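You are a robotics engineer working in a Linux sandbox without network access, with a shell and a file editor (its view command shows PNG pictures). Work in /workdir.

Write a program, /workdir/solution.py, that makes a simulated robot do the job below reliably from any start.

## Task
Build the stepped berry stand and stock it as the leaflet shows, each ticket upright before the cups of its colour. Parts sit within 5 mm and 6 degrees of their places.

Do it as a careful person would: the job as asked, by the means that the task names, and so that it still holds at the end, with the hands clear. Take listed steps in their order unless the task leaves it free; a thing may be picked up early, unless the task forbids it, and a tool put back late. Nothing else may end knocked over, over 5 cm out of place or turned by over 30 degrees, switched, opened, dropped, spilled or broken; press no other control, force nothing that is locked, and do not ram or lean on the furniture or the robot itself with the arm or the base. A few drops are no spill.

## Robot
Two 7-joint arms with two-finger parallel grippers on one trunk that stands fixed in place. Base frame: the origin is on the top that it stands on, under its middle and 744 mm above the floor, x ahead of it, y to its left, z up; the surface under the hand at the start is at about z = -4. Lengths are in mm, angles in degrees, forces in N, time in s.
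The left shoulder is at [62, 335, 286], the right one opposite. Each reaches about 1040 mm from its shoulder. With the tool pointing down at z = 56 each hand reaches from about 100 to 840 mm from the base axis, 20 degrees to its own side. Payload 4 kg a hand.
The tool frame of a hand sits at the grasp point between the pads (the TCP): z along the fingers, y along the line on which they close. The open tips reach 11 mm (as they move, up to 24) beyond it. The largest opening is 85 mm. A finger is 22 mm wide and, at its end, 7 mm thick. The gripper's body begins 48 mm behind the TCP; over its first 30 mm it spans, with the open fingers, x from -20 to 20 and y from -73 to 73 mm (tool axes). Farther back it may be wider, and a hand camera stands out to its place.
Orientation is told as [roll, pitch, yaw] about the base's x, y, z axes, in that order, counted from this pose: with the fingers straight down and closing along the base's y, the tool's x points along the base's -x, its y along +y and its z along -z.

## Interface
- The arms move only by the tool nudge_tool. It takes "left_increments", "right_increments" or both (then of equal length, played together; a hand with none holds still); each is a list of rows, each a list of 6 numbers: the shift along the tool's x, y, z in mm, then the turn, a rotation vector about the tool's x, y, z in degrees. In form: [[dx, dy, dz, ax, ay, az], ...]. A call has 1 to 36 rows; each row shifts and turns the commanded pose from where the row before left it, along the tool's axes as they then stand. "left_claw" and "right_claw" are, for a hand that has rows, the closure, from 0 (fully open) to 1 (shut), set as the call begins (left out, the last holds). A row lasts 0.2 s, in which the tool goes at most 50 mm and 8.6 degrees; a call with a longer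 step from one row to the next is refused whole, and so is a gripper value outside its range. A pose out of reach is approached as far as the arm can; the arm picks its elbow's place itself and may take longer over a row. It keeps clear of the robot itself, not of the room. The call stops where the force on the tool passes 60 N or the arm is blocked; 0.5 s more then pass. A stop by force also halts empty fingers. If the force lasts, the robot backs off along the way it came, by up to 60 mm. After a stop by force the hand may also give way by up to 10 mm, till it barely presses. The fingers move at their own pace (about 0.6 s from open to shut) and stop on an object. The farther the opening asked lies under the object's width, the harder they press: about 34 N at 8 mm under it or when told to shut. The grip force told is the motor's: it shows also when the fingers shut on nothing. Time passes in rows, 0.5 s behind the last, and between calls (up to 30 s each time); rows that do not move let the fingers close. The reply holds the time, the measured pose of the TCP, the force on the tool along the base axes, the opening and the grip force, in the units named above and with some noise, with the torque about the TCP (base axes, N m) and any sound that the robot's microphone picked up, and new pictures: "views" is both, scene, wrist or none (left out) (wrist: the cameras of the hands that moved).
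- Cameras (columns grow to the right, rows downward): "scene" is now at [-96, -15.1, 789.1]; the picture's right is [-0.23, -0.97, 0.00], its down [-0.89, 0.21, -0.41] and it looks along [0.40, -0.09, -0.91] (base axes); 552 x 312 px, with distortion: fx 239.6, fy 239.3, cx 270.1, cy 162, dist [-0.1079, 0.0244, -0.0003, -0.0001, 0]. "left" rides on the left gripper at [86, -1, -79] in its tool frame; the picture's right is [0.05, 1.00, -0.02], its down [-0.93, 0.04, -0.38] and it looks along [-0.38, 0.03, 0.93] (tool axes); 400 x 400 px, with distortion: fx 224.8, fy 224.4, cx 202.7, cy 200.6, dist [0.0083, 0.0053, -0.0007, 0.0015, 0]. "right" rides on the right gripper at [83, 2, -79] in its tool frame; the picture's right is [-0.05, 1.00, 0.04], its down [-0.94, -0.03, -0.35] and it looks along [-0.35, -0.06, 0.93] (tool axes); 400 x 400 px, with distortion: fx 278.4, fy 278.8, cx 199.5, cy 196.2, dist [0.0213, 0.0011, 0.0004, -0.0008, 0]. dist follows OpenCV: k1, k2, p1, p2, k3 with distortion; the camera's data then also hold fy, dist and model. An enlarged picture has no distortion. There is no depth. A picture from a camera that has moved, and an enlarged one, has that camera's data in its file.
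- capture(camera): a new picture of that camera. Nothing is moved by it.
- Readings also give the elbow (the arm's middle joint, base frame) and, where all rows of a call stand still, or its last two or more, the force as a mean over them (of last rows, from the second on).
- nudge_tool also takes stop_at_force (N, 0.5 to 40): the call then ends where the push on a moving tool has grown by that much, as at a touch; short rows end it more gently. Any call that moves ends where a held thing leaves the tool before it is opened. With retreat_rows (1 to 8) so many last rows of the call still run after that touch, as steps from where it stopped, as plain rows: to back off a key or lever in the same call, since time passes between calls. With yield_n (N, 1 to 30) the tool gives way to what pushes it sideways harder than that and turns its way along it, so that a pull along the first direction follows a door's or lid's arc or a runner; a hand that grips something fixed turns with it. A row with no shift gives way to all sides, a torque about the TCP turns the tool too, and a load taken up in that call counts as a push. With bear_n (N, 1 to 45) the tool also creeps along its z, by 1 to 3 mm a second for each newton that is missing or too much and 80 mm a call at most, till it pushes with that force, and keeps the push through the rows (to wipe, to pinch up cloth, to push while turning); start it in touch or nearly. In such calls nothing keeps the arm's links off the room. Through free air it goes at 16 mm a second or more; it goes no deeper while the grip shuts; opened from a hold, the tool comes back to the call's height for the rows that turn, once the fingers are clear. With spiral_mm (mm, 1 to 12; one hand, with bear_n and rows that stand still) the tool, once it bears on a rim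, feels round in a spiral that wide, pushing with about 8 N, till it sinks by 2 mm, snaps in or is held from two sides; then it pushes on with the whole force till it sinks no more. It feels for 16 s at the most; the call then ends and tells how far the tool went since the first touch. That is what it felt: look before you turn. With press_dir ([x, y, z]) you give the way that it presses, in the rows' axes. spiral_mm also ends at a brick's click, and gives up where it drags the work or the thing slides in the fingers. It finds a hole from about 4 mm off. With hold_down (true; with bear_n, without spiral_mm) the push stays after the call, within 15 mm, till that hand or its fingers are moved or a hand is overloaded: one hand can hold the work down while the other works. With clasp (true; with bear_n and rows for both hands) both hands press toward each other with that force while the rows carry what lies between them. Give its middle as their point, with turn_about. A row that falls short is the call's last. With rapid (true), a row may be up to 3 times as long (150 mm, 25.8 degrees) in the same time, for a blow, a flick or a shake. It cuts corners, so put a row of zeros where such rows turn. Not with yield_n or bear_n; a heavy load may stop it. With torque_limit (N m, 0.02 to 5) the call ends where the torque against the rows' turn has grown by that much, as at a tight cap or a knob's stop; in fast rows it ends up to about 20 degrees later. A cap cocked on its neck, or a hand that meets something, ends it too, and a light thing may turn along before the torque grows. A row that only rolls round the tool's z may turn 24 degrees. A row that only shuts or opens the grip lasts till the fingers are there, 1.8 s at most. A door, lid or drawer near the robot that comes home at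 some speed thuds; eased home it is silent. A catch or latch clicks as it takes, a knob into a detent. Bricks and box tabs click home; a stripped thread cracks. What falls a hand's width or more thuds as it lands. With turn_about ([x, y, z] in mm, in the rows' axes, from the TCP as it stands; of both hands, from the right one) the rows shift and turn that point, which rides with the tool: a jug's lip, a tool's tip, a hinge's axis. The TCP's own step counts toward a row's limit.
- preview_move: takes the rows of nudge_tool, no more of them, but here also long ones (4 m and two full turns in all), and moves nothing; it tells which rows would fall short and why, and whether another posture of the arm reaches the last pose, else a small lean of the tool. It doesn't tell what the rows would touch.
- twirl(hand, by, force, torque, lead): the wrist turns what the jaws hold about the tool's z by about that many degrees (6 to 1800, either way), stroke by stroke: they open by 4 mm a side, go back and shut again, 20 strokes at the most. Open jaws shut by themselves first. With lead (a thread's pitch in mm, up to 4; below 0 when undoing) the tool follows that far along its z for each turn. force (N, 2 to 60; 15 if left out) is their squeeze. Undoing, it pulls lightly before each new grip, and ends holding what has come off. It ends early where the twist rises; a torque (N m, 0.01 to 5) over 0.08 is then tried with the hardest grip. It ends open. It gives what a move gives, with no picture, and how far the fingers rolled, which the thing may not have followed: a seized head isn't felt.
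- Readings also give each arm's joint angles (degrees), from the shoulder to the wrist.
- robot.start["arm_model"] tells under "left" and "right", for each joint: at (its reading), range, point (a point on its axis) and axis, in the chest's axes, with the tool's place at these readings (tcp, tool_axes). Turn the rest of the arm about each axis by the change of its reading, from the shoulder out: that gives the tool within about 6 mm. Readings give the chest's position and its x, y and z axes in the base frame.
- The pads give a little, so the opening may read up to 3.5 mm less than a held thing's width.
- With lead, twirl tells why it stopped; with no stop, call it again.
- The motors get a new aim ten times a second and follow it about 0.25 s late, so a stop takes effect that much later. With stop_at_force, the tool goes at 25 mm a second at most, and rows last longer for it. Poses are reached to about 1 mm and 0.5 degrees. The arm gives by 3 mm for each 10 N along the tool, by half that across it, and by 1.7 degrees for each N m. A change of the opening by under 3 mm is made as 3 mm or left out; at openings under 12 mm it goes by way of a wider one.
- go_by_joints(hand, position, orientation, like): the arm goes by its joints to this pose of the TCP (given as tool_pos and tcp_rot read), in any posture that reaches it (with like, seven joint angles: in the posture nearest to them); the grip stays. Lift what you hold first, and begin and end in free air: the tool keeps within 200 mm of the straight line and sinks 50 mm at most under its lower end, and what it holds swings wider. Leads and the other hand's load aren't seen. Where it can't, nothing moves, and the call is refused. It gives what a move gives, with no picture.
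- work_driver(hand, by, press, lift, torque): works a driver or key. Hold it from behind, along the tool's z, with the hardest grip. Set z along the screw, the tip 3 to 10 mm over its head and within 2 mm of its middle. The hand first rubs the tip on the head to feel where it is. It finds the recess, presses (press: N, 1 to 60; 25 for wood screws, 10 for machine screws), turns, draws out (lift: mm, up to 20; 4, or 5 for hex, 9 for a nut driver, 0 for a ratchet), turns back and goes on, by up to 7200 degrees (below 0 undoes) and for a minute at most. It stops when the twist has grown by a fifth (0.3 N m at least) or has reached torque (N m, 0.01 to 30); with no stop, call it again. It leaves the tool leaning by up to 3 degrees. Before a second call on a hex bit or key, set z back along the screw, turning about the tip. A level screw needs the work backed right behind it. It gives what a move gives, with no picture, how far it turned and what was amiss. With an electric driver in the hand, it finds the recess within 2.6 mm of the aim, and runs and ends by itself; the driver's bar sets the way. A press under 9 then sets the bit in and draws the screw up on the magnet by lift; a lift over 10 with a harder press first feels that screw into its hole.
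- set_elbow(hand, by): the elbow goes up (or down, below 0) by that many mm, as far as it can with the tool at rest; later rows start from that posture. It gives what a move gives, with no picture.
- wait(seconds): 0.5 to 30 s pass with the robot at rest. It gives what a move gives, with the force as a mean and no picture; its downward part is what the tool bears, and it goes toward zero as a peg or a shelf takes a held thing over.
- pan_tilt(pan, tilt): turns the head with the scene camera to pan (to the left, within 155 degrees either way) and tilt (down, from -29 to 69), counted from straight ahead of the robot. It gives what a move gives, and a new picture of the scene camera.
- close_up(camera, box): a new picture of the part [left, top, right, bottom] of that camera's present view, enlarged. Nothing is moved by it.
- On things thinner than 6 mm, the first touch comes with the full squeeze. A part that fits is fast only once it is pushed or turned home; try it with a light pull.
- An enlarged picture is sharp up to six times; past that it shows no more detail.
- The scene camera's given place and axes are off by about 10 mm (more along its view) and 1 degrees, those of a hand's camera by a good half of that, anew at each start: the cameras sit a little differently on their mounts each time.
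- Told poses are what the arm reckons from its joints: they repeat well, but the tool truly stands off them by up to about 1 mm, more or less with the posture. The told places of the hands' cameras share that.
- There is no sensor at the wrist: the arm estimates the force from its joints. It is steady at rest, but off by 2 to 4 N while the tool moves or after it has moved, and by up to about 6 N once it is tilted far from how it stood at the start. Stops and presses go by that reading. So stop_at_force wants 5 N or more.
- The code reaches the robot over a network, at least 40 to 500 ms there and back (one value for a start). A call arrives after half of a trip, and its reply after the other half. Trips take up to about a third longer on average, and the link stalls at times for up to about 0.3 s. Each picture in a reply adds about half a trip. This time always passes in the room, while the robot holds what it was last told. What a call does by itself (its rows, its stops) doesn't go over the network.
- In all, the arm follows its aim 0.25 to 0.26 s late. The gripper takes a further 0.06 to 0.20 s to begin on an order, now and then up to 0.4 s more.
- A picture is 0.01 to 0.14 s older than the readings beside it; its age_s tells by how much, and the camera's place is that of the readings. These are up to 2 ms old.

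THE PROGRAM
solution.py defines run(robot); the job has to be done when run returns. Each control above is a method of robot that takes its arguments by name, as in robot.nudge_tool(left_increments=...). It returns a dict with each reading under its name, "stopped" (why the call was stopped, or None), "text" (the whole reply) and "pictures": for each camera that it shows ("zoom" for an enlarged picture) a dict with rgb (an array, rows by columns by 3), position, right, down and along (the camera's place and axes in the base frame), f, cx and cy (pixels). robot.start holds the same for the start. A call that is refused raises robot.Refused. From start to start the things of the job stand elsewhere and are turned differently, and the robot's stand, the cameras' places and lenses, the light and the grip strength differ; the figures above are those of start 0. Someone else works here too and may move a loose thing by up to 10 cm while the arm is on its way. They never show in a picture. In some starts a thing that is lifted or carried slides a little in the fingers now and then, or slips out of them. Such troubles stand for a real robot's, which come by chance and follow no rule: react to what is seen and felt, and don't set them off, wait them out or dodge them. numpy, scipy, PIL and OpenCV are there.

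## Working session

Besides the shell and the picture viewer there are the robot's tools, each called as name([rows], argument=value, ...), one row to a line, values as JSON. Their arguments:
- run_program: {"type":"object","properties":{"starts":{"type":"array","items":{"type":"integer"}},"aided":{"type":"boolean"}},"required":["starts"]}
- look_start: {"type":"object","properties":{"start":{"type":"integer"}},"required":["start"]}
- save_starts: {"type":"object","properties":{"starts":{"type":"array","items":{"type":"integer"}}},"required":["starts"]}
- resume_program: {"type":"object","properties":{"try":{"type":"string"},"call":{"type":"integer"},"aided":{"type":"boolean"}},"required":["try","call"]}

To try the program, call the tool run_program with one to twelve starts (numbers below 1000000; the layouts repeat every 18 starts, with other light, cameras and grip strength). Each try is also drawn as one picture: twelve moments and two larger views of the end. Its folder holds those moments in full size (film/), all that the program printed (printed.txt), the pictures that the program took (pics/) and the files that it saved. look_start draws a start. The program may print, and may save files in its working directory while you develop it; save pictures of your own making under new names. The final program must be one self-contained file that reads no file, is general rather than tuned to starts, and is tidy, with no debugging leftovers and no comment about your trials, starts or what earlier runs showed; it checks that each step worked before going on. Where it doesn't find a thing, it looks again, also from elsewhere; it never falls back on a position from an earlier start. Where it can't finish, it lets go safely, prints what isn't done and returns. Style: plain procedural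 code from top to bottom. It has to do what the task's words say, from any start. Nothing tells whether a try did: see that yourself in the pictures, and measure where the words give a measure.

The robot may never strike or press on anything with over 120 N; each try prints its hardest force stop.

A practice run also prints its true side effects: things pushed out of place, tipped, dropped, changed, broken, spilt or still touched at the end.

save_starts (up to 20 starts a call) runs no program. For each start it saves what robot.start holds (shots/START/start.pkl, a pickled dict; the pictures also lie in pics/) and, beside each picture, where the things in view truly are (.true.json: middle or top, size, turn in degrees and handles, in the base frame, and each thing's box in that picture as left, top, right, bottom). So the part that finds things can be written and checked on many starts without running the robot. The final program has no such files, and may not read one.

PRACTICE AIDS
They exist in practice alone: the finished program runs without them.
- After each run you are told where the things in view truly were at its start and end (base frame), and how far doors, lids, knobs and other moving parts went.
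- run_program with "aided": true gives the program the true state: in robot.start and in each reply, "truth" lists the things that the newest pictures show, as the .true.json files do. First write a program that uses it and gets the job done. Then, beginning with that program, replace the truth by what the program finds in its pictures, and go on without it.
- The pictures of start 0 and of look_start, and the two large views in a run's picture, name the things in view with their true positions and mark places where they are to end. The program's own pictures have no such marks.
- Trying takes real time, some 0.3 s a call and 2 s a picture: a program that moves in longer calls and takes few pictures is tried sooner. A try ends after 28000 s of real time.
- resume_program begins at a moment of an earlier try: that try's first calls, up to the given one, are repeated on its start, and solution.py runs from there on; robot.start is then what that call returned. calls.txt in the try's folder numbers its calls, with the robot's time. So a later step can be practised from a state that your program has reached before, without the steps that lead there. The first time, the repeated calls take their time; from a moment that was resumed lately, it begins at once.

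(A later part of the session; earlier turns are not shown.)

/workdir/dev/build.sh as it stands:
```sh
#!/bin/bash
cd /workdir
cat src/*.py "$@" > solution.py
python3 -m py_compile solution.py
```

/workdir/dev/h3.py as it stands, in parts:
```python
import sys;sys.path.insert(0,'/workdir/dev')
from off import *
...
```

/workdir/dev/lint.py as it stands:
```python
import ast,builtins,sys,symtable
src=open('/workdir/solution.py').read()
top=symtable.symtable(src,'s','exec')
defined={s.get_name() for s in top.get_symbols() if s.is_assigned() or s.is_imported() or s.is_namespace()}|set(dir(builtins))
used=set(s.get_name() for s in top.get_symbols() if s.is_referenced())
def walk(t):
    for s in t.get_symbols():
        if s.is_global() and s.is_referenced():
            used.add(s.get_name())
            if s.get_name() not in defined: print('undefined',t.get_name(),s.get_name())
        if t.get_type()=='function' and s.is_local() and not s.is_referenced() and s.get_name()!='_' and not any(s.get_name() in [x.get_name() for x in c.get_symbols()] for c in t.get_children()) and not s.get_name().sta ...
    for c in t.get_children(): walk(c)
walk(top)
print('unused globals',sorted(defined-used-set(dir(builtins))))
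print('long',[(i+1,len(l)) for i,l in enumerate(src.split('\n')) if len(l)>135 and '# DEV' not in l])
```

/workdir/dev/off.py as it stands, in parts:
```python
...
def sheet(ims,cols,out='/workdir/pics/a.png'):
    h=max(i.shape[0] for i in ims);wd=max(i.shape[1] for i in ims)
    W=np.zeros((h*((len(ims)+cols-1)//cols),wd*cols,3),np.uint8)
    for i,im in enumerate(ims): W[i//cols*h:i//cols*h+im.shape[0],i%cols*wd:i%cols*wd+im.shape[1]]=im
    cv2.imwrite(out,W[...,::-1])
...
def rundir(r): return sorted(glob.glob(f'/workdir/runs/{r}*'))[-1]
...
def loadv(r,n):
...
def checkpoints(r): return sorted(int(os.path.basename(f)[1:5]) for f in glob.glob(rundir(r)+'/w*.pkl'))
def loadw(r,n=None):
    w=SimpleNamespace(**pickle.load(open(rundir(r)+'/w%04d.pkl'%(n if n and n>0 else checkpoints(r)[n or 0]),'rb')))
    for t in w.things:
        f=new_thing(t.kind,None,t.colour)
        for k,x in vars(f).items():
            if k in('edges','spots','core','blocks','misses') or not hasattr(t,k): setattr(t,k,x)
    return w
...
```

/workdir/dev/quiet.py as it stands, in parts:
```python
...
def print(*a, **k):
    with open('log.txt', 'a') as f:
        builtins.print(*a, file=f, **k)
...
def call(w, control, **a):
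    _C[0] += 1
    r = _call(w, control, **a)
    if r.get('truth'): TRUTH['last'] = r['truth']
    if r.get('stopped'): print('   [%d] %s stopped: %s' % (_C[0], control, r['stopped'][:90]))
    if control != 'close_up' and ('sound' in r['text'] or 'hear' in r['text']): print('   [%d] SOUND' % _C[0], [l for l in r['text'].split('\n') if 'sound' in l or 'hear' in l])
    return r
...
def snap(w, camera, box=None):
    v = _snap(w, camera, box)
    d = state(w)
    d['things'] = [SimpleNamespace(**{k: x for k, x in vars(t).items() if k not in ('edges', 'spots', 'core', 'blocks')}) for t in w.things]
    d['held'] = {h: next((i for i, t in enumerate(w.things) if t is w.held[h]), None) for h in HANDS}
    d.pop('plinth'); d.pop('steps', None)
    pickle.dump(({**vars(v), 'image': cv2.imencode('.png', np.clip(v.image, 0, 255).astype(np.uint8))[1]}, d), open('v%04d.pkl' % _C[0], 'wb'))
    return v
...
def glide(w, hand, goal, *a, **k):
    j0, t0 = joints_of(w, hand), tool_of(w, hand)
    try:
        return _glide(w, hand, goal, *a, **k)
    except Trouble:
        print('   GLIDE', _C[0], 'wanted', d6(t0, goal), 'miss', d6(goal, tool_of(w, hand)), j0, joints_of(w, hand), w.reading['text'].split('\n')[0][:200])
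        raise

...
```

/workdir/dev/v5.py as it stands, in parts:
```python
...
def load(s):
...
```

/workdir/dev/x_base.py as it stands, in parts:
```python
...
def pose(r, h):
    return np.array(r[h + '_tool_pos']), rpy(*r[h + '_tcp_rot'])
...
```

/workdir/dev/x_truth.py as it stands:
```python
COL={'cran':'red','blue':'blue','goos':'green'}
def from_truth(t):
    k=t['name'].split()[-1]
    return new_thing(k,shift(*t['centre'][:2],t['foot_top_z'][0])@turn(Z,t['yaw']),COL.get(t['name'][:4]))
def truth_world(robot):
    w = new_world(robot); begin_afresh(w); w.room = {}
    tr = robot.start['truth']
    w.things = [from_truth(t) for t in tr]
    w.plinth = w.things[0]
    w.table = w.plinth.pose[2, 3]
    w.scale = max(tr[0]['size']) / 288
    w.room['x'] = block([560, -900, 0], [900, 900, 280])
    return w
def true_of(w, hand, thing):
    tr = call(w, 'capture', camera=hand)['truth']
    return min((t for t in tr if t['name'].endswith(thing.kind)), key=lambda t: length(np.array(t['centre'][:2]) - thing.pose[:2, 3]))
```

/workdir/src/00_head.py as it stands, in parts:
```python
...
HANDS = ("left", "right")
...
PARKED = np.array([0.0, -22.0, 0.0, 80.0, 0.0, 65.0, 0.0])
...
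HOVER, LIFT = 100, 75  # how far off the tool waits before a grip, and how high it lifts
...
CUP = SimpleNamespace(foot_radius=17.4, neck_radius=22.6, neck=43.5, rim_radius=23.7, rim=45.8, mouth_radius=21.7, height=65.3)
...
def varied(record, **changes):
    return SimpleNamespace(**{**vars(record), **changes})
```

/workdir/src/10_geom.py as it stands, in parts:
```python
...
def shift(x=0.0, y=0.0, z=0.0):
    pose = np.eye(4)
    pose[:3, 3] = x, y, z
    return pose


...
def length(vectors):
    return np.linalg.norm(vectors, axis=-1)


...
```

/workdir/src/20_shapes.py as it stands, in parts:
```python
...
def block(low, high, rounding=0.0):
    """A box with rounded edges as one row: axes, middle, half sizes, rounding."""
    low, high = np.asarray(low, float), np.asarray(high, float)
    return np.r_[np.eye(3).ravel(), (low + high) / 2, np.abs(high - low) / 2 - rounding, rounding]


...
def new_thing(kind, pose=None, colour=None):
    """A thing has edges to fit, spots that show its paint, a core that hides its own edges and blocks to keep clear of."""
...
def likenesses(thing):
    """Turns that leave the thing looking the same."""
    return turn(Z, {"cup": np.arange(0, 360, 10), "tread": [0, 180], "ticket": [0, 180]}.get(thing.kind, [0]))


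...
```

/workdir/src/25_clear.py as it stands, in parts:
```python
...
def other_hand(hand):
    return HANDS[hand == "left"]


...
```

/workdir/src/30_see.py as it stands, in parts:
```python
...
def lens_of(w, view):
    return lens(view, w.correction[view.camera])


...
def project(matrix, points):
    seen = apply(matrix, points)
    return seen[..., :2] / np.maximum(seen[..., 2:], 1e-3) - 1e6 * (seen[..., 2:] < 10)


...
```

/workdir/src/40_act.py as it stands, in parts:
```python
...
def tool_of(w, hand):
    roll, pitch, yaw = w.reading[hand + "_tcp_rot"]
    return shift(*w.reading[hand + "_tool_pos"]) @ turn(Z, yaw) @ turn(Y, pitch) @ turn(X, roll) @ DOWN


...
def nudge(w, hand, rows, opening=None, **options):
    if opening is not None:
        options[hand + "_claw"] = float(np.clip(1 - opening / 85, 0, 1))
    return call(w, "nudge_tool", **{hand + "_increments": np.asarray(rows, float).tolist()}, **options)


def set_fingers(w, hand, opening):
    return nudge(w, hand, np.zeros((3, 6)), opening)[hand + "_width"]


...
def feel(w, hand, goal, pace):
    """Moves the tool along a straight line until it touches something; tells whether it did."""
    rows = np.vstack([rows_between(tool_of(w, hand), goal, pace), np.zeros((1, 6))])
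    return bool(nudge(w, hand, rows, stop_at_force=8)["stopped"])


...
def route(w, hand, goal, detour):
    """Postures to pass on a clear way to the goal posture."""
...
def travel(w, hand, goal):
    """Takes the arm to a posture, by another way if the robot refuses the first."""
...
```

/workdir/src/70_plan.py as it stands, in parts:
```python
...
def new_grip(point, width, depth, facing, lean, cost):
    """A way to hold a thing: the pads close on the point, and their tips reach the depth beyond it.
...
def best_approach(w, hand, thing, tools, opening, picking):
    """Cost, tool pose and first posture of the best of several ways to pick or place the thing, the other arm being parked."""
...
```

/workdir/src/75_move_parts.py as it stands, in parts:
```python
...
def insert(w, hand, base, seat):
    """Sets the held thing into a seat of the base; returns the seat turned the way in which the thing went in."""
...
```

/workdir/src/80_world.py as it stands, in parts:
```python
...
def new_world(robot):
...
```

```bash
cd /workdir && cat > dev/x_cup3.py <<'EOF'
PLAN = [(1, 4.2), (15, 4.2), (1, 6.0), (1, 3.0), (1.6, 2.0), 'twirl', (15, 6.0), (1, 5.0), (1, 3.6)]
def run(robot):
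    w = truth_world(robot)
    cups = [t for t in w.things if t.kind == 'cup']
    w.room['y'] = block([-500, min(t.pose[1, 3] for t in w.things) - 110, 0], [900, -1500, 1280])
    w.room['y2'] = block([-500, max(450, max(t.pose[1, 3] for t in w.things) + 110), 0], [900, 1500, 1280])
    w.room['x'] = block([640, -900, 0], [900, 900, 280]); w.room['l'] = block([545, -280, 0], [900, 300, 280])
    def sf(hand, o, n=3):
        return nudge(w, hand, np.zeros((n, 6)), o)
    for h in HANDS:
        print('strength', nudge(w, h, np.zeros((12, 6)), 0)[h + '_grip_force'], end=' '); sf(h, 85)
    print([t.colour[0] for t in cups])
    i = 0
    for n, thing in enumerate(cups):
        try:
            s = w.scale
            g = new_grip(s * (CUP.rim - 1) * Z, 2 * s * CUP.rim_radius, 20, np.eye(4), 0, 0)
            opts = [(best_approach(w, h, thing, thing.pose @ likenesses(thing) @ g.pose, g.width + 15, True), h) for h in HANDS]
            (c, tool, joints), hand = min(opts, key=lambda o: o[0][0])
            if tool is None: continue
            travel(w, other_hand(hand), PARKED); travel(w, hand, joints)
            glide(w, hand, tool @ shift(z=-50), 10, g.width + 15)
            t = true_of(w, hand, thing)
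            if length(tool[:2, 3] - t['centre'][:2]) < 3 and not feel(w, hand, tool, 5):
                p = PLAN[i]; i += 1
                out = []
                if p == 'twirl':
                    sf(hand, g.width + 3)
                    try:
                        r = call(w, 'twirl', hand=hand, by=-6, force=3, lead=-0.1)
                        out.append(r['text'].replace('\n', ' | ')[:420] + ' W %.1f F %.1f' % (r[hand + '_width'] - g.width, r[hand + '_grip_force']))
                        r = call(w, 'wait', seconds=1)
                        out.append('W %.1f F %.1f' % (r[hand + '_width'] - g.width, r[hand + '_grip_force']))
                    except Trouble as e:
                        out.append(str(e))
                    snap(w, hand)
                    p = (1, 4.2); reps = 1
                else:
                    reps = 16
                for k in range(reps):
                    sf(hand, g.width + p[0])
                    r = sf(hand, g.width - p[1])
                    out.append('%.1f/%.1f' % (g.width - r[hand + '_width'], r[hand + '_grip_force']))
                    if k == 0: snap(w, hand)
                    if r['stopped']:
                        out.append('BREAK'); snap(w, hand); break
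                print(thing.colour[0], hand[0], p, ' '.join(out))
            sf(hand, g.width + 15)
            glide(w, hand, tool_of(w, hand) @ shift(z=-HOVER), 20)
        except Trouble as t:
            print('T', t)
EOF
dev/build.sh dev/quiet.py dev/x_truth.py dev/x_cup3.py && python3 dev/lint.py | grep undef
```

```text
(no output)
```

run_program(starts=[79,1,3], aided=true)

```text
start 79: the program ran to its end; ended at 218 s after 110 calls; force stops 0; side effects: bs cranberry0 broken; bs cranberry1 broken; bs cranberry2 broken; bs blueberry2 broken; picture: runs/038_start79/film.png
truly, at the start (base frame, mm): grooved plinth middle [368.0, -36.0, 8.0], turned -97.0 degrees; stepped side middle [561.0, 278.0, 58.0], turned 63.0 degrees; stepped side middle [608.0, 254.0, 58.0], turned 63.0 degrees; cup tread middle [201.0, 293.0, -3.0], turned 81.0 degrees; cup tread middle [319.0, 358.0, -3.0], turned -102.0 degrees; cup tread middle [445.0, 294.0, -3.0], turned -105.0 degrees; cranberry cup middle [177.0, -87.0, 26.0], turned 75.0 degrees; cranberry cup middle [353.0, -294.0, 26.0], turned -91.0 degrees; cranberry cup middle [265.0, -329.0, 26.0], turned 169.0 degrees; cranberry ticket middle [439.0, -354.0, 16.0], turned -99.0 degrees; blueberry cup middle [531.0, -307.0, 26.0], turned 112.0 degrees; blueberry cup middle [609.0, -430.0, 26.0], turned 5.0 degrees; blueberry cup middle [174.0, -217.0, 26.0], turned 99.0 degrees; blueberry ticket middle [427.0, -433.0, 16.0], turned 81.0 degrees; gooseberry cup middle [147.0, 110.0, 26.0], turned -50.0 degrees; gooseberry cup middle [154.0, -368.0, 26.0], turned 163.0 degrees
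truly, at the end (base frame, mm): grooved plinth middle [368.0, -36.0, 8.0], turned -97.0 degrees; stepped side middle [561.0, 278.0, 58.0], turned 63.0 degrees; stepped side middle [608.0, 254.0, 58.0], turned 63.0 degrees; cup tread middle [201.0, 293.0, -3.0], turned 81.0 degrees; cup tread middle [319.0, 358.0, -3.0], turned -102.0 degrees; cup tread middle [445.0, 294.0, -3.0], turned -105.0 degrees; cranberry cup middle [178.0, -87.0, 26.0], turned 75.0 degrees; cranberry cup middle [354.0, -294.0, 26.0], turned -90.0 degrees; cranberry cup middle [266.0, -330.0, 26.0], turned 169.0 degrees; cranberry ticket middle [439.0, -354.0, 16.0], turned -99.0 degrees; blueberry cup middle [531.0, -307.0, 26.0], turned 112.0 degrees; blueberry cup middle [609.0, -430.0, 26.0], turned 5.0 degrees; blueberry cup middle [175.0, -218.0, 26.0], turned 100.0 degrees; blueberry ticket middle [427.0, -433.0, 16.0], turned 81.0 degrees; gooseberry cup middle [148.0, 111.0, 26.0], turned -50.0 degrees; gooseberry cup middle [154.0, -368.0, 26.0], turned 163.0 degrees

start 1: the program ran to its end; ended at 199 s after 120 calls; force stops 1, the hardest at 62 N; side effects: bs cranberry1 broken; bs cranberry2 broken; bs blueberry1 broken; bs plinth is still touched; picture: runs/038_start1/film.png
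truly, at the start (base frame, mm): grooved plinth middle [323.0, -140.0, 7.0], turned 13.0 degrees; stepped side middle [459.0, 112.0, 51.0], turned 94.0 degrees; stepped side middle [506.0, 116.0, 51.0], turned 94.0 degrees; cup tread middle [131.0, 145.0, -3.0], turned -84.0 degrees; cup tread middle [270.0, 125.0, -3.0], turned -66.0 degrees; cup tread middle [366.0, 202.0, -3.0], turned -78.0 degrees; cranberry cup middle [541.0, -188.0, 22.0], turned 81.0 degrees; cranberry cup middle [433.0, -444.0, 22.0], turned 171.0 degrees; cranberry cup middle [228.0, -596.0, 22.0], turned -173.0 degrees; cranberry ticket middle [536.0, -380.0, 14.0], turned -85.0 degrees; blueberry cup middle [272.0, -333.0, 22.0], turned 169.0 degrees; blueberry cup middle [320.0, -533.0, 22.0], turned -99.0 degrees; blueberry cup middle [625.0, -427.0, 22.0], turned 10.0 degrees; blueberry ticket middle [530.0, -310.0, 14.0], turned 95.0 degrees; gooseberry cup middle [442.0, -379.0, 22.0], turned -29.0 degrees; gooseberry cup middle [282.0, -401.0, 22.0], turned 88.0 degrees
truly, at the end (base frame, mm): grooved plinth middle [320.0, -140.0, 7.0], turned 12.0 degrees; stepped side middle [459.0, 112.0, 51.0], turned 94.0 degrees; stepped side middle [506.0, 116.0, 51.0], turned 94.0 degrees; cup tread middle [131.0, 145.0, -3.0], turned -84.0 degrees; cup tread middle [270.0, 125.0, -3.0], turned -66.0 degrees; cranberry cup middle [541.0, -188.0, 22.0], turned 81.0 degrees; cranberry cup middle [433.0, -444.0, 22.0], turned 171.0 degrees; cranberry cup middle [228.0, -596.0, 22.0], turned -173.0 degrees; cranberry ticket middle [536.0, -380.0, 14.0], turned -85.0 degrees; blueberry cup middle [273.0, -333.0, 22.0], turned 170.0 degrees; blueberry cup middle [320.0, -533.0, 22.0],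 turned -98.0 degrees; blueberry cup middle [625.0, -427.0, 22.0], turned 10.0 degrees; blueberry ticket middle [530.0, -310.0, 14.0], turned 95.0 degrees; gooseberry cup middle [443.0, -379.0, 22.0], turned -29.0 degrees; gooseberry cup middle [282.0, -401.0, 22.0], turned 88.0 degrees; gooseberry cup middle [152.0, -305.0, 22.0], turned 27.0 degrees

start 3: the program ran to its end; ended at 260 s after 140 calls; force stops 0; side effects: bs cranberry2 broken; bs blueberry0 broken; picture: runs/038_start3/film.png
truly, at the start (base frame, mm): grooved plinth middle [305.0, -252.0, 14.0], turned 178.0 degrees; stepped side middle [532.0, 79.0, 63.0], turned 77.0 degrees; stepped side middle [585.0, 67.0, 63.0], turned 77.0 degrees; cup tread middle [174.0, 109.0, 2.0], turned 84.0 degrees; cup tread middle [314.0, 65.0, 2.0], turned -95.0 degrees; cup tread middle [421.0, 105.0, 2.0], turned -92.0 degrees; cranberry cup middle [-36.0, -458.0, 31.0], turned 92.0 degrees; cranberry cup middle [88.0, -450.0, 31.0], turned -148.0 degrees; cranberry cup middle [312.0, -590.0, 31.0], turned -139.0 degrees; cranberry ticket middle [399.0, -539.0, 21.0], turned -98.0 degrees; blueberry cup middle [372.0, -736.0, 31.0], turned 28.0 degrees; blueberry cup middle [84.0, -595.0, 31.0], turned -106.0 degrees; blueberry cup middle [531.0, -567.0, 31.0], turned -6.0 degrees; blueberry ticket middle [410.0, -461.0, 21.0], turned 82.0 degrees; gooseberry cup middle [219.0, -526.0, 31.0], turned 14.0 degrees; gooseberry cup middle [341.0, -461.0, 31.0], turned 49.0 degrees
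truly, at the end (base frame, mm): grooved plinth middle [323.0, -231.0, 14.0], turned 179.0 degrees; stepped side middle [532.0, 79.0, 63.0], turned 77.0 degrees; stepped side middle [585.0, 67.0, 63.0], turned 77.0 degrees; cup tread middle [174.0, 109.0, 2.0], turned 84.0 degrees; cup tread middle [314.0, 65.0, 2.0], turned -95.0 degrees; cup tread middle [421.0, 105.0, 2.0], turned -92.0 degrees; cranberry cup middle [-36.0, -458.0, 31.0], turned 92.0 degrees; cranberry cup middle [88.0, -450.0, 31.0], turned -148.0 degrees; cranberry cup middle [312.0, -590.0, 31.0], turned -139.0 degrees; cranberry ticket middle [399.0, -539.0, 21.0], turned -98.0 degrees; blueberry cup middle [372.0, -736.0, 31.0], turned 28.0 degrees; blueberry cup middle [85.0, -598.0, 31.0], turned -108.0 degrees; blueberry cup middle [531.0, -567.0, 31.0], turned -6.0 degrees; blueberry ticket middle [410.0, -461.0, 21.0], turned 82.0 degrees; gooseberry cup middle [219.0, -526.0, 31.0], turned 14.0 degrees; gooseberry cup middle [341.0, -461.0, 31.0], turned 49.0 degrees
```

```bash
cd /workdir && cat runs/038_start*/log.txt | cut -c1-700
```

```text
strength 70.0 strength 76.7 ['r', 'r', 'r', 'b', 'b', 'b', 'g', 'g']
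   [13] nudge_tool stopped: stopped in row 3 (right hand): the held thing left the tool; the commanded pose is now the
r r (1, 4.2) 3.9/0.5 BREAK
   [41] nudge_tool stopped: stopped in row 3 (right hand): the held thing left the tool; the commanded pose is now the
r r (15, 4.2) 3.5/3.8 4.7/5.0 3.5/2.4 3.5/1.8 4.7/5.1 3.9/2.2 3.9/1.4 3.5/0.9 3.9/0.0 BREAK
   [53] nudge_tool stopped: stopped in row 3 (left hand): the held thing left the tool; the commanded pose is now the 
b l (1, 6.0) 5.5/3.3 BREAK
   [73] nudge_tool stopped: stopped in row 3 (right hand): the held thing left the tool; the commanded pose is now the
b r (1, 3.0) 2.7/0.3 2.7/0.2 2.7/1.0 3.5/0.0 BREAK
g r (1.6, 2.0) 1.9/0.3 1.9/0.7 1.9/0.9 1.9/0.8 1.9/0.9 1.9/0.5 1.5/0.4 1.5/0.5 1.5/1.1 1.5/0.3 1.5/0.5 1.5/0.7 1.5/0.1 2.3/0.4 1.9/0.6 1.9/0.7
   [120] go_by_joints stopped: stopped (left hand): the force on the tool passed its limit at 62 N (the readings are from
T stopped (left hand): the force on the tool passed its limit at 62 N (the readings are from after the stop); the commanded pose is now the measured one
strength 50.7 strength 57.4 ['r', 'r', 'r', 'b', 'b', 'b', 'g', 'g']
REFUSED [ 43.6  27.   -9.5  81.5   4.5  71.8 126.5] [ 88.69  95.86   7.7  -14.82 -10.52 118.96 -14.4 ]
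REFUSED [ 43.6  27.   -9.5  81.5   4.5  71.8 126.5] [76.42 60.91 -8.92 47.11 -9.98 68.82 90.04]
REFUSED [35.4 25.1  0.6 69.7 -0.4 85.3 80.2] [ 88.69  95.86   7.7  -14.82 -10.52 118.96 -14.4 ]
T the left arm was refused every way
   [20] nudge_tool stopped: stopped in row 3 (right hand): the held thing left the tool; the commanded pose is now the
r r (1, 4.2) 4.2/0.1 BREAK
   [38] nudge_tool stopped: stopped in row 3 (right hand): the held thing left the tool; the commanded pose is now the
b r (15, 4.2) 2.5/5.5 3.0/6.0 3.0/6.0 3.7/0.1 BREAK
b r (1, 6.0) 3.5/12.5 3.5/13.7 3.7/13.2 3.7/15.2 3.5/11.4 3.5/12.3 3.7/13.1 3.7/14.9 3.5/10.8 3.7/12.6 3.7/12.9 3.7/9.3 4.9/8.0 4.2/8.7 4.2/8.1 4.2/9.0
   [89] nudge_tool stopped: stopped in row 3 (right hand): the held thing left the tool; the commanded pose is now the
b r (1, 3.0) 2.3/4.9 BREAK
T the left arm fell short
g r (1.6, 2.0) 1.8/1.1 1.3/0.7 1.3/0.6 1.3/0.4 1.3/0.6 1.3/0.0 1.3/0.5 1.3/0.1 1.3/0.0 1.3/0.1 1.3/0.0 1.3/0.0 1.3/0.0 1.3/0.1 1.3/0.0 1.3/0.1
strength 73.3 strength 73.3 ['r', 'r', 'r', 'b', 'b', 'b', 'g', 'g']
   [18] nudge_tool stopped: stopped in row 3 (left hand): the held thing left the tool; the commanded pose is now the 
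r l (1, 4.2) 3.2/2.0 4.1/0.0 BREAK
   [33] nudge_tool stopped: stopped in row 3 (left hand): the held thing left the tool; the commanded pose is now the 
r l (15, 4.2) 3.8/1.8 3.2/1.2 3.2/0.0 BREAK
   [50] nudge_tool stopped: stopped in row 3 (left hand): the held thing left the tool; the commanded pose is now the 
r l (1, 6.0) 6.5/5.5 5.7/2.1 5.4/2.5 4.9/0.4 BREAK
   [65] nudge_tool stopped: stopped in row 3 (left hand): the held thing left the tool; the commanded pose is now the 
b l (1, 3.0) 2.4/1.3 2.4/0.7 1.6/0.2 BREAK
g r (1.6, 2.0) 1.6/0.5 1.6/0.8 1.6/0.7 1.6/0.4 1.6/0.5 1.6/0.4 1.3/0.8 1.3/0.1 1.3/0.8 1.3/0.3 1.3/0.3 2.2/1.5 2.2/1.2 2.2/0.5 1.6/0.6 1.6/0.4
```

```bash
cd /workdir && cat dev/off.py | head -70; ls runs/038_start79/v*.pkl runs/038_start3/v*.pkl runs/038_start1/v*.pkl | tr '\n' ' '
```

```text
import sys,pickle;sys.path.insert(0,'/workdir')
import solution as S
from solution import *
np.set_printoptions(precision=2,suppress=True,linewidth=200)
def world(st):
    return SimpleNamespace(reading=st,arms={h:read_arm(st,h) for h in HANDS},correction={c:np.zeros(7) for c in HANDS+('scene',)},scale=1.0,things=[])
def mkview(w,p):
    P=shift(*p['position']);P[:3,:3]=Rotation.from_matrix(np.array([p['right'],p['down'],p['along']]).T).as_matrix()
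    w.reading=p['read']
    return SimpleNamespace(camera=p['cam'],pose=P,focal=p['f'],middle=np.array([p['cx'],p['cy']]),image=p['rgb'].astype(np.float32),robot=np.vstack([arm_blocks(w,h) for h in HANDS]+[mast_blocks()]))
def draw(w,v,things,k=2):
    im=cv2.resize(np.clip(v.image,0,255).astype(np.uint8),None,fx=k,fy=k,interpolation=cv2.INTER_CUBIC)
    for t in things:
        e=visible_edges(w,v,t,t.pose)
        for u in project(lens_of(w,v)@sized(t.pose,w.scale),e[:,:3]):
            cv2.circle(im,tuple(int(round(x)) for x in ((u+.5)*k-.5)*8),7,(0,255,255),-1,cv2.LINE_AA,3)
    return im
def sheet(ims,cols,out='/workdir/pics/a.png'):
    h=max(i.shape[0] for i in ims);wd=max(i.shape[1] for i in ims)
    W=np.zeros((h*((len(ims)+cols-1)//cols),wd*cols,3),np.uint8)
    for i,im in enumerate(ims): W[i//cols*h:i//cols*h+im.shape[0],i%cols*wd:i%cols*wd+im.shape[1]]=im
    cv2.imwrite(out,W[...,::-1])
COL={'cran':'red','blue':'blue','goos':'green'}
def from_truth(t):
    k=t['name'].split()[-1]
    return new_thing(k,shift(*t['centre'][:2],t['foot_top_z'][0])@turn(Z,t['yaw']),COL.get(t['name'][:4]))
def flat(x): return twist([x[0],x[1],x[2],0,0,x[3]])
import glob,os,time
def rundir(r): return sorted(glob.glob(f'/workdir/runs/{r}*'))[-1]
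def calls(r): return sorted(int(os.path.basename(f)[1:5]) for f in glob.glob(rundir(r)+'/v*.pkl'))
_shape={}
def loadv(r,n):
    v,d=pickle.load(open(rundir(r)+'/v%04d.pkl'%n,'rb'))
    v=SimpleNamespace(**v);v.image=cv2.imdecode(v.image,1).astype(np.float32);w=SimpleNamespace(**d)
    for t in w.things:
        if t.name not in _shape: _shape[t.name]=new_thing(t.kind,None,t.colour)
        for k in('edges','spots','core','blocks'): setattr(t,k,getattr(_shape[t.name],k))
    w.plinth=w.things[0];w.held={h:None if i is None else w.things[i] for h,i in w.held.items()}
    for h in HANDS:
        if w.held[h]: w.held[h].pose=tool_of(w,h)@w.hold[h]
    return w,v
def show(r,ns,cols=4,k=1,marks=True):
    ims=[]
    for n in ns:
        w,v=loadv(r,n);im=draw(w,v,[t for t in w.things if t.pose is not None and marks],k).copy()
        cv2.putText(im,str(n),(2,14),0,.5,(255,255,0));ims.append(im)
    sheet(ims,cols)
import builtins; print = S.print = builtins.print
def checkpoints(r): return sorted(int(os.path.basename(f)[1:5]) for f in glob.glob(rundir(r)+'/w*.pkl'))
def loadw(r,n=None):
    w=SimpleNamespace(**pickle.load(open(rundir(r)+'/w%04d.pkl'%(n if n and n>0 else checkpoints(r)[n or 0]),'rb')))
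    for t in w.things:
        f=new_thing(t.kind,None,t.colour)
        for k,x in vars(f).items():
            if k in('edges','spots','core','blocks','misses') or not hasattr(t,k): setattr(t,k,x)
    return w
def chainplan(w,t,goals):
    t0=time.time();out=[];G=grips(w,t)
    for i in range(4):
        d=plan_transfer(w,[t],G,goals);p=d or plan_relay(w,t,G,goals)
        if not p: out.append('FAIL');break
        out.append('%s w%d %d>%d %s'%(p.hand[0],p.grip.width,round(180-tilt_of(p.tool)),round(180-tilt_of(p.target@p.grip.pose)),'seat' if d else 'slot' if any(gap(p.target,s)[0]<1 for s in free_slots(w,t)) else 't%d'%round(tilt_of(p.target))))
        if d: break
        t.pose=p.target
    return ' | '.join(out),round(time.time()-t0)
runs/038_start1/v0014.pkl runs/038_start1/v0015.pkl runs/038_start1/v0025.pkl runs/038_start1/v0042.pkl runs/038_start1/v0054.pkl runs/038_start1/v0055.pkl runs/038_start1/v0067.pkl runs/038_start1/v0074.pkl runs/038_start1/v0084.pkl runs/038_start3/v0021.pkl runs/038_start3/v0022.pkl runs/038_start3/v0032.pkl runs/038_start3/v0039.pkl runs/038_start3/v0050.pkl runs/038_start3/v0090.pkl runs/038_start3/v0091.pkl runs/038_start3/v0108.pkl runs/038_start79/v0016.pkl runs/038_start79/v0019.pkl runs/038_start79/v0029.pkl runs/038_start79/v0034.pkl runs/038_start79/v0044.pkl runs/038_start79/v0051.pkl runs/038_start79/v0061.pkl runs/038_start79/v0066.pkl runs/038_start79/v0078.pkl 
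```

```bash
cd /workdir && cat > /tmp/a.py <<'EOF'
import sys;sys.path.insert(0,'/workdir/dev')
from off import *
ims=[]
for r,ns in (('038_start79',[16,19,44,51]),('038_start3',[32,39,50,91])):
    for n in ns:
        w,v=loadv(r,n); im=np.clip(v.image,0,255).astype(np.uint8)
        c=project(lens_of(w,v),tool_of(w,v.camera)[None,:3,3])[0].astype(int)
        im=im[max(c[1]-110,0):c[1]+110, max(c[0]-130,0):c[0]+130]
        im=cv2.resize(im,None,fx=1.5,fy=1.5,interpolation=cv2.INTER_CUBIC); cv2.putText(im,str(n),(2,14),0,.5,(255,255,0)); ims.append(im)
sheet(ims,4)
EOF
python3 /tmp/a.py
```

```text
(no output)
```

View /workdir/pics/a.png

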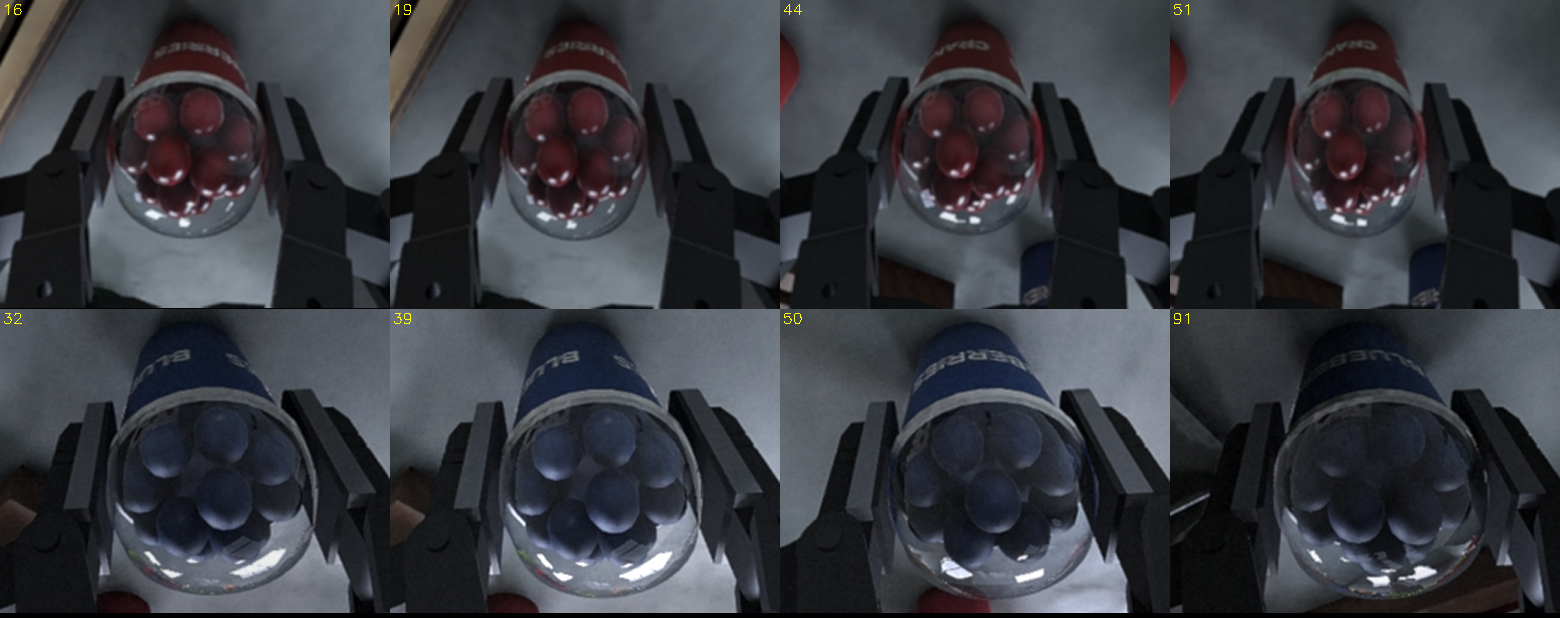

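```bash
cd /workdir && for d in runs/*; do n=$(ls $d/w0*.pkl 2>/dev/null | wc -l); [ $n -gt 0 ] && echo -n "$(basename $d):$n "; done; echo; cat dev/x_res.py; cat > /tmp/a.py <<'EOF'
import sys;sys.path.insert(0,'/workdir/dev')
from off import *
for d in sorted(glob.glob('/workdir/runs/*')):
    r=os.path.basename(d)
    if checkpoints(r) and rundir(r)==d:
        try:
            w=loadw(r); print(r, getattr(w,'strength',None), round(w.scale,3), len(w.things), type(w.room).__name__, end=' | ')
        except Exception as e: print(r,'E',end=' | ')
EOF
python3 /tmp/a.py; grep -n "strength" src/*.py | cut -c1-200
```

```text
010_start2:18 011_start0:3 011_start1:8 011_start3:3 011_start4:3 011_start5:3 011_start6:8 012_start1:1 012_start4:1 012_start6:1 019_start0:17 019_start1:9 019_start3:5 019_start4:7 019_start5:7 019_start6:5 020_start1:12 020_start10:5 020_start11:17 020_start12:18 020_start3:11 020_start7:12 020_start8:18 021_start10:18 021_start13:11 021_start14:16 021_start15:7 021_start16:17 021_start17:17 021_start2:17 021_start5:20 021_start7:18 021_start8:20 021_start9:17 023_start13:19 023_start14:18 023_start15:18 023_start4:18 023_start5:18 023_start8:18 030_start15:3 031_start15:5 032_start15:2 033_start15:1 034_start15:1 035_start72:19 035_start73:11 035_start74:19 035_start75:10 035_start78:26 035_start79:8 
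def resumed(robot, run, n):
    w = SimpleNamespace(**pickle.load(open('/workdir/runs/%s/w%04d.pkl' % (run, n), 'rb')))
    w.robot = robot
    if not hasattr(w, 'cameras'):
        st = pickle.load(open('/workdir/shots/%s/start.pkl' % run.split('start')[1], 'rb'))
        w.cameras = {c: {**p, "rgb": None, "size": np.array(p["rgb"].shape[1::-1])} for c, p in st["pictures"].items()}
    _C[0] = n
    call(w, 'wait', seconds=0.5)
    return w
NAMES = {'red': 'cranberry', 'blue': 'blueberry', 'green': 'gooseberry', None: ''}
def truly(w, thing, camera='scene', near=None):
    near = thing.pose[:3, 3] if near is None else near
    snap_at(w, camera, near + np.vstack([circle(0, 0, z, 25) for z in (0, 40)]))
    tr = [t for t in TRUTH['last'] if t['name'].endswith(thing.kind) and t['name'].startswith(NAMES[thing.colour])]
    near = thing.pose[:3, 3] if near is None else near
    return min(tr, key=lambda t: length(np.array(t['centre'][:2]) - near[:2]), default=None)
def brief(t): return t and (t['centre'], t['yaw'], t['tilt'])
010_start2 None 1.014 18 dict | 011_start0 None 1.022 18 dict | 011_start1 None 0.947 18 dict | 011_start3 None 1.076 18 dict | 011_start4 None 1.051 18 dict | 011_start5 None 0.94 18 dict | 011_start6 None 0.978 18 dict | 012_start1 None 0.949 18 dict | 012_start4 None 1.05 18 dict | 012_start6 None 0.979 18 dict | 019_start0 {'left': 27.3, 'right': 27.1} 1.022 18 dict | 019_start1 {'left': 69.3, 'right': 76.2} 0.949 18 dict | 019_start3 {'left': 37.4, 'right': 52.3} 1.077 18 dict | 019_start4 {'left': 30.7, 'right': 30.9} 1.051 18 dict | 019_start5 {'left': 28.4, 'right': 29.6} 0.939 18 dict | 019_start6 {'left': 59.8, 'right': 45.0} 0.979 18 dict | 020_start10 35.0 1.035 18 dict | 020_start11 56.1 0.971 18 dict | 020_start12 30.0 0.998 18 dict | 020_start3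 52.6 1.076 18 dict | 020_start7 43.2 1.08 18 dict | 020_start8 46.9 0.929 18 dict | 021_start10 35.6 1.037 18 dict | 021_start13 31.1 0.97 18 dict | 021_start14 30.2 0.987 18 dict | 021_start15 49.4 1.084 18 dict | 021_start16 41.5 0.965 18 dict | 021_start17 47.1 1.071 18 dict | 021_start2 45.2 1.011 18 dict | 021_start5 29.9 0.939 18 dict | 021_start7 43.3 1.081 18 dict | 021_start8 46.7 0.929 18 dict | 021_start9 53.8 1.007 18 dict | 023_start13 31.9 0.97 18 dict | 023_start14 29.8 0.988 18 dict | 023_start15 47.6 1.084 18 dict | 023_start4 31.2 1.05 18 dict | 023_start5 30.8 0.939 18 dict | 023_start8 46.4 0.93 18 dict | 030_start15 47.6 1.084 18 dict | 031_start15 47.6 1.084 18 dict | 032_start15 47.6 1.084 18 dict | 033_start15 47.6 1.084 18 dict | 034_start15 47.6 1.084 18 dict | 035_start72 22.1 1.024 18 dict | 035_start73 22.1 0.948 18 dict | 035_start74 59.9 1.009 18 dict | 035_start75 45.4 1.076 18 dict | 035_start78 44.3 0.983 18 dict | 035_start79 73.2 1.08 18 dict | src/30_see.py:74:    """Offset and strength of the colour step nearest to each expected edge point."""
src/30_see.py:99:            offset, strength = find_steps(view, pixels, inward, edges[:, 12:], reach)
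src/30_see.py:101:            weights.append(np.clip((strength - 0.008) / 0.05, 0, 1))
src/60_survey.py:123:                w.strength = max(w.strength, nudge(w, hand, np.zeros((12, 6)), 0)[hand + "_grip_force"])
src/60_survey.py:124:                print("strength", w.reading[hand + "_grip_force"])  # DEV
src/72_check.py:151:    offset, strength = find_steps(view, *edge_pixels(lens_of(w, view) @ sized(pose, w.scale), edges), edges[:, 12:], 14)
src/72_check.py:152:    return strength @ (np.abs(offset) < 3.2) > 0.4 * (strength + 0.01).sum()
src/75_move_parts.py:64:        set_fingers(w, hand, grip.width - np.interp(w.strength, STRENGTHS, SQUEEZE))
src/80_world.py:7:                        held=dict.fromkeys(HANDS), hold={}, grasp={}, strength=0.0, stand_lost=False,
```

```bash
cd /workdir && cat > dev/x_load.py <<'EOF'
import glob
def loaded_world(robot):
    p = np.array(robot.start['truth'][0]['centre'][:2])
    best = None
    for r in ('020_start1', '035_start79', '020_start3', '035_start73', '035_start74', '035_start75', '021_start9', '020_start11'):
        w = SimpleNamespace(**pickle.load(open(sorted(glob.glob('/workdir/runs/%s/w0*.pkl' % r))[0], 'rb')))
        e = length(w.plinth.pose[:2, 3] - p) + 3 * abs(w.table - robot.start['truth'][0]['foot_top_z'][0])
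        if best is None or e < best[0]: best = (e, w, r)
    w, fresh = best[1], new_world(robot)
    for k in ('robot', 'reading', 'arms', 'head', 'cameras', 'mount', 'held', 'hold', 'grasp', 'random', 'stand_lost'): setattr(w, k, getattr(fresh, k))
    w.things = [varied(new_thing(t.kind, t.pose, t.colour), sunk=t.sunk) for t in w.things]; w.plinth = w.things[0]
    print(best[2], round(best[0], 1), w.strength)
    return w
def true_of(w, hand, thing):
    tr = call(w, 'capture', camera=hand)['truth']
    return min((t for t in tr if t['name'].endswith(thing.kind)), key=lambda t: length(np.array(t['centre'][:2]) - thing.pose[:2, 3]))
def at_cups(w, depths):
    """yields (i, thing, hand, grip, truth) with the fingers round each cup in turn"""
    cups = [t for t in w.things if t.kind == 'cup']
    i, last = 0, 'right'
    for thing in cups:
        if i >= len(depths): return
        try:
            s = w.scale
            g = new_grip(s * (CUP.rim - 1) * Z, 2 * s * CUP.rim_radius, depths[i], np.eye(4), 0, 0)
            opts = [(best_approach(w, h, thing, thing.pose @ likenesses(thing) @ g.pose, g.width + 15, True), h) for h in HANDS]
            (c, tool, joints), hand = min(opts, key=lambda o: o[0][0] + 3 * (o[1] != last))
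            if tool is None: continue
            last = hand
            travel(w, other_hand(hand), PARKED); travel(w, hand, joints)
            glide(w, hand, tool @ shift(z=-60), 10, g.width + 15)
            t = true_of(w, hand, thing)
            if length(tool[:2, 3] - t['centre'][:2]) < 4 and not feel(w, hand, shift(*(t['centre'][:2] - tool[:2, 3])) @ tool, 5):
                yield i, thing, hand, g, t
                i += 1
            set_fingers(w, hand, g.width + 15)
            glide(w, hand, tool_of(w, hand) @ shift(z=-HOVER), 20)
        except Trouble as t:
            print('T', t)
EOF
cat > dev/x_cup4.py <<'EOF'
PLAN = [(20, (1.4, -1.8, -4.9)), (33, (1, -4.2)), (20, 'twirl'), (4, (1, -4.2)), (33, (1, -7)), (20, (3.5, -0.3, -3.4)), (28, (1, -4.2)), (20, (1, -8)), (20, (1.4, -2.3))]
def run(robot):
    w = loaded_world(robot)
    def sf(hand, o, n=3):
        return nudge(w, hand, np.zeros((n, 6)), o)
    for i, thing, hand, g, t in at_cups(w, [p[0] for p in PLAN]):
        p, out = PLAN[i][1], []
        if p == 'twirl':
            for lead in (-0.1, -1):
                sf(hand, g.width + 3)
                try:
                    r = call(w, 'twirl', hand=hand, by=-6 if lead > -1 else -200, force=3, lead=lead)
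                    out.append(r['text'].split('\n')[0][:420] + ' W %.1f F %.1f' % (r[hand + '_width'] - g.width, r[hand + '_grip_force']))
                    r = call(w, 'wait', seconds=1)
                    out.append('W %.1f F %.1f\n' % (r[hand + '_width'] - g.width, r[hand + '_grip_force']))
                except Trouble as e:
                    out.append(str(e))
        else:
            for k in range(10):
                stop = False
                for o in p:
                    r = sf(hand, g.width + o); stop |= bool(r['stopped'])
                out.append('%.1f/%.1f' % (g.width - r[hand + '_width'], r[hand + '_grip_force']))
                if k == 0: snap(w, hand)
                if stop:
                    out.append('BREAK'); snap(w, hand); break
        print(thing.colour[0], hand[0], t['centre'][:2], PLAN[i], ' '.join(out))
EOF
dev/build.sh dev/quiet.py dev/x_load.py dev/x_cup4.py && python3 dev/lint.py | grep undef
cat > /tmp/a.py <<'EOF'
import sys,json;sys.path.insert(0,'/workdir/dev')
from off import *
st=pickle.load(open('/workdir/shots/1/start.pkl','rb'))
f=glob.glob('/workdir/shots/1/pics/*scene.true.json')[0]; j=json.load(open(f)); st['truth']=j if isinstance(j,list) else j['things']
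w=S.loaded_world(SimpleNamespace(start=st))
t=[t for t in w.things if t.kind=='cup'][0]
g=new_grip(w.scale*44.8*Z,45,33,np.eye(4),0,0)
print(best_approach(w,'right',t,t.pose@likenesses(t)@g.pose,60,True)[0], route(w,'left',PARKED,False))
EOF
python3 /tmp/a.py
```

```text
035_start73 1.3 22.1
0.06853805905283833 [[  0. -22.   0.  80.   0.  65.   0.]]
```

```bash
cd /workdir && sed -i "s|+ 3 \* abs(w.table - robot.start\['truth'\]\[0\]\['foot_top_z'\]\[0\])|+ 100 * length(w.mount['left'][:3, 3] - new_world(robot).mount['left'][:3, 3])|" dev/x_load.py && dev/build.sh dev/quiet.py dev/x_load.py dev/x_cup4.py && python3 /tmp/a.py
```

```text
020_start1 1.0 70.6
0.04877053357857475 [[  0. -22.   0.  80.   0.  65.   0.]]
```

run_program(starts=[79,1], aided=true)

```text
start 79: the program ran to its end; ended at 352 s after 165 calls; force stops 0; side effects: bs cranberry0 broken; bs cranberry1 broken; bs cranberry2 broken; bs blueberry0 broken; bs blueberry1 broken; picture: runs/039_start79/film.png
truly, at the start (base frame, mm): grooved plinth middle [368.0, -36.0, 8.0], turned -97.0 degrees; stepped side middle [561.0, 278.0, 58.0], turned 63.0 degrees; stepped side middle [608.0, 254.0, 58.0], turned 63.0 degrees; cup tread middle [201.0, 293.0, -3.0], turned 81.0 degrees; cup tread middle [319.0, 358.0, -3.0], turned -102.0 degrees; cup tread middle [445.0, 294.0, -3.0], turned -105.0 degrees; cranberry cup middle [177.0, -87.0, 26.0], turned 75.0 degrees; cranberry cup middle [353.0, -294.0, 26.0], turned -91.0 degrees; cranberry cup middle [265.0, -329.0, 26.0], turned 169.0 degrees; cranberry ticket middle [439.0, -354.0, 16.0], turned -99.0 degrees; blueberry cup middle [531.0, -307.0, 26.0], turned 112.0 degrees; blueberry cup middle [609.0, -430.0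, 26.0], turned 5.0 degrees; blueberry cup middle [174.0, -217.0, 26.0], turned 99.0 degrees; blueberry ticket middle [427.0, -433.0, 16.0], turned 81.0 degrees; gooseberry cup middle [147.0, 110.0, 26.0], turned -50.0 degrees; gooseberry cup middle [154.0, -368.0, 26.0], turned 163.0 degrees
truly, at the end (base frame, mm): grooved plinth middle [368.0, -36.0, 8.0], turned -97.0 degrees; stepped side middle [561.0, 278.0, 58.0], turned 63.0 degrees; stepped side middle [608.0, 254.0, 58.0], turned 63.0 degrees; cup tread middle [201.0, 293.0, -3.0], turned 81.0 degrees; cup tread middle [319.0, 358.0, -3.0], turned -102.0 degrees; cup tread middle [445.0, 294.0, -3.0], turned -105.0 degrees; cranberry cup middle [178.0, -87.0, 26.0], turned 74.0 degrees; cranberry cup middle [355.0, -294.0, 26.0], turned 115.0 degrees; cranberry cup middle [266.0, -330.0, 26.0], turned 168.0 degrees; cranberry ticket middle [439.0, -354.0, 16.0], turned -99.0 degrees; blueberry cup middle [532.0, -306.0, 26.0], turned 111.0 degrees; blueberry cup middle [610.0, -430.0, 26.0], turned 6.0 degrees; blueberry cup middle [175.0, -217.0, 26.0], turned 101.0 degrees; blueberry ticket middle [427.0, -433.0, 16.0], turned 81.0 degrees; gooseberry cup middle [147.0, 110.0, 26.0], turned -50.0 degrees; gooseberry cup middle [154.0, -368.0, 26.0], turned 163.0 degrees

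start 1: the program ran to its end; ended at 291 s after 173 calls; force stops 0; side effects: bs blueberry0 broken; bs blueberry1 broken; bs blueberry2 broken; bs gooseberry0 broken; picture: runs/039_start1/film.png
truly, at the start (base frame, mm): grooved plinth middle [323.0, -140.0, 7.0], turned 13.0 degrees; stepped side middle [459.0, 112.0, 51.0], turned 94.0 degrees; stepped side middle [506.0, 116.0, 51.0], turned 94.0 degrees; cup tread middle [131.0, 145.0, -3.0], turned -84.0 degrees; cup tread middle [270.0, 125.0, -3.0], turned -66.0 degrees; cup tread middle [366.0, 202.0, -3.0], turned -78.0 degrees; cranberry cup middle [541.0, -188.0, 22.0], turned 81.0 degrees; cranberry cup middle [433.0, -444.0, 22.0], turned 171.0 degrees; cranberry cup middle [228.0, -596.0, 22.0], turned -173.0 degrees; cranberry ticket middle [536.0, -380.0, 14.0], turned -85.0 degrees; blueberry cup middle [272.0, -333.0, 22.0], turned 169.0 degrees; blueberry cup middle [320.0, -533.0, 22.0], turned -99.0 degrees; blueberry cup middle [625.0, -427.0, 22.0], turned 10.0 degrees; blueberry ticket middle [530.0, -310.0, 14.0], turned 95.0 degrees; gooseberry cup middle [442.0, -379.0, 22.0], turned -29.0 degrees; gooseberry cup middle [282.0, -401.0, 22.0], turned 88.0 degrees
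truly, at the end (base frame, mm): grooved plinth middle [320.0, -146.0, 7.0], turned 11.0 degrees; stepped side middle [459.0, 112.0, 51.0], turned 94.0 degrees; stepped side middle [506.0, 116.0, 51.0], turned 94.0 degrees; cup tread middle [131.0, 145.0, -3.0], turned -84.0 degrees; cup tread middle [270.0, 125.0, -3.0], turned -66.0 degrees; cup tread middle [366.0, 202.0, -3.0], turned -78.0 degrees; cranberry cup middle [542.0, -189.0, 22.0], turned 81.0 degrees; cranberry cup middle [433.0, -443.0, 22.0], turned 172.0 degrees; cranberry cup middle [228.0, -596.0, 22.0], turned -171.0 degrees; cranberry ticket middle [536.0, -380.0, 14.0], turned -85.0 degrees; blueberry cup middle [273.0, -333.0, 22.0], turned 169.0 degrees; blueberry cup middle [320.0, -534.0, 22.0], turned -98.0 degrees; blueberry cup middle [625.0, -428.0, 22.0], turned 48.0 degrees; blueberry ticket middle [530.0, -310.0, 14.0], turned 95.0 degrees; gooseberry cup middle [442.0, -379.0, 22.0], turned -29.0 degrees; gooseberry cup middle [282.0, -401.0, 22.0], turned 88.0 degrees
```

```bash
cd /workdir && cat runs/039_start*/log.txt | grep -v "held thing left" | cut -c1-600
```

```text
020_start1 1.0 70.6
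r r [433.0, -444.0] (20, (1.4, -1.8, -4.9)) 4.9/4.7 4.5/2.9 4.1/2.9 6.1/4.8 5.7/4.1 5.7/3.9 4.9/1.6 4.5/1.2 4.5/1.0 4.5/1.2
g r [442.0, -379.0] (33, (1, -4.2)) 4.1/3.7 4.5/1.0 BREAK
   [60] twirl stopped: the grip shut on nothing
b r [625.0, -427.0] (20, 'twirl') clock: 92.2 W -25.3 F 95.2 W -25.3 F 95.4
 clock: 121.3 W -15.7 F 0.0 W -15.7 F 0.1

r r [541.0, -188.0] (4, (1, -4.2)) 3.3/3.9 3.3/3.1 3.7/4.6 3.7/2.9 3.3/2.6 4.9/4.6 4.9/3.9 4.1/1.6 3.7/1.7 3.7/0.6
T the left arm fell short
b r [320.0, -533.0] (33, (1, -7)) 6.1/5.0 7.7/5.0 6.5/2.0 6.5/1.7 7.3/0.0 BREAK
r r [228.0, -596.0] (20, (3.5, -0.3, -3.4)) 2.9/1.6 2.9/1.3 4.1/4.6 3.3/1.9 2.9/1.3 2.9/1.5 2.9/1.1 4.1/3.3 2.9/1.6 2.9/0.8
b l [272.0, -333.0] (28, (1, -4.2)) 3.7/3.9 3.3/2.8 3.3/0.2 BREAK
035_start79 0.8 73.2
r l [265.0, -329.0] (20, (1.4, -1.8, -4.9)) 4.0/3.3 4.5/4.4 4.0/2.9 4.5/4.3 4.0/3.3 4.5/4.6 4.0/3.5 6.1/5.1 6.1/4.8 4.5/0.1 BREAK
b r [609.0, -430.0] (33, (1, -4.2)) 3.7/2.4 3.7/1.7 5.6/5.0 3.7/1.3 3.7/1.1 4.0/0.1 BREAK
r r [353.0, -294.0] (20, 'twirl') clock: 165.5 W -18.5 F 0.1 W -18.5 F 0.0
 clock: 183.7 W -18.5 F 0.0 W -18.5 F 0.3

g r [147.0, 110.0] (4, (1, -4.2)) 3.7/3.4 4.0/2.0 BREAK
b r [531.0, -307.0] (33, (1, -7)) 6.1/5.7 8.0/6.7 7.7/4.6 6.9/2.7 6.4/1.5 6.1/0.3 BREAK
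r l [177.0, -87.0] (20, (3.5, -0.3, -3.4)) 2.9/1.7 2.9/1.3 2.9/0.0 BREAK
b l [174.0, -217.0] (28, (1, -4.2)) 3.7/2.4 4.8/5.4 4.0/2.7 3.7/1.6 3.7/1.9 5.3/5.6 5.3/4.5 4.0/1.7 4.0/2.1 3.7/1.8
```

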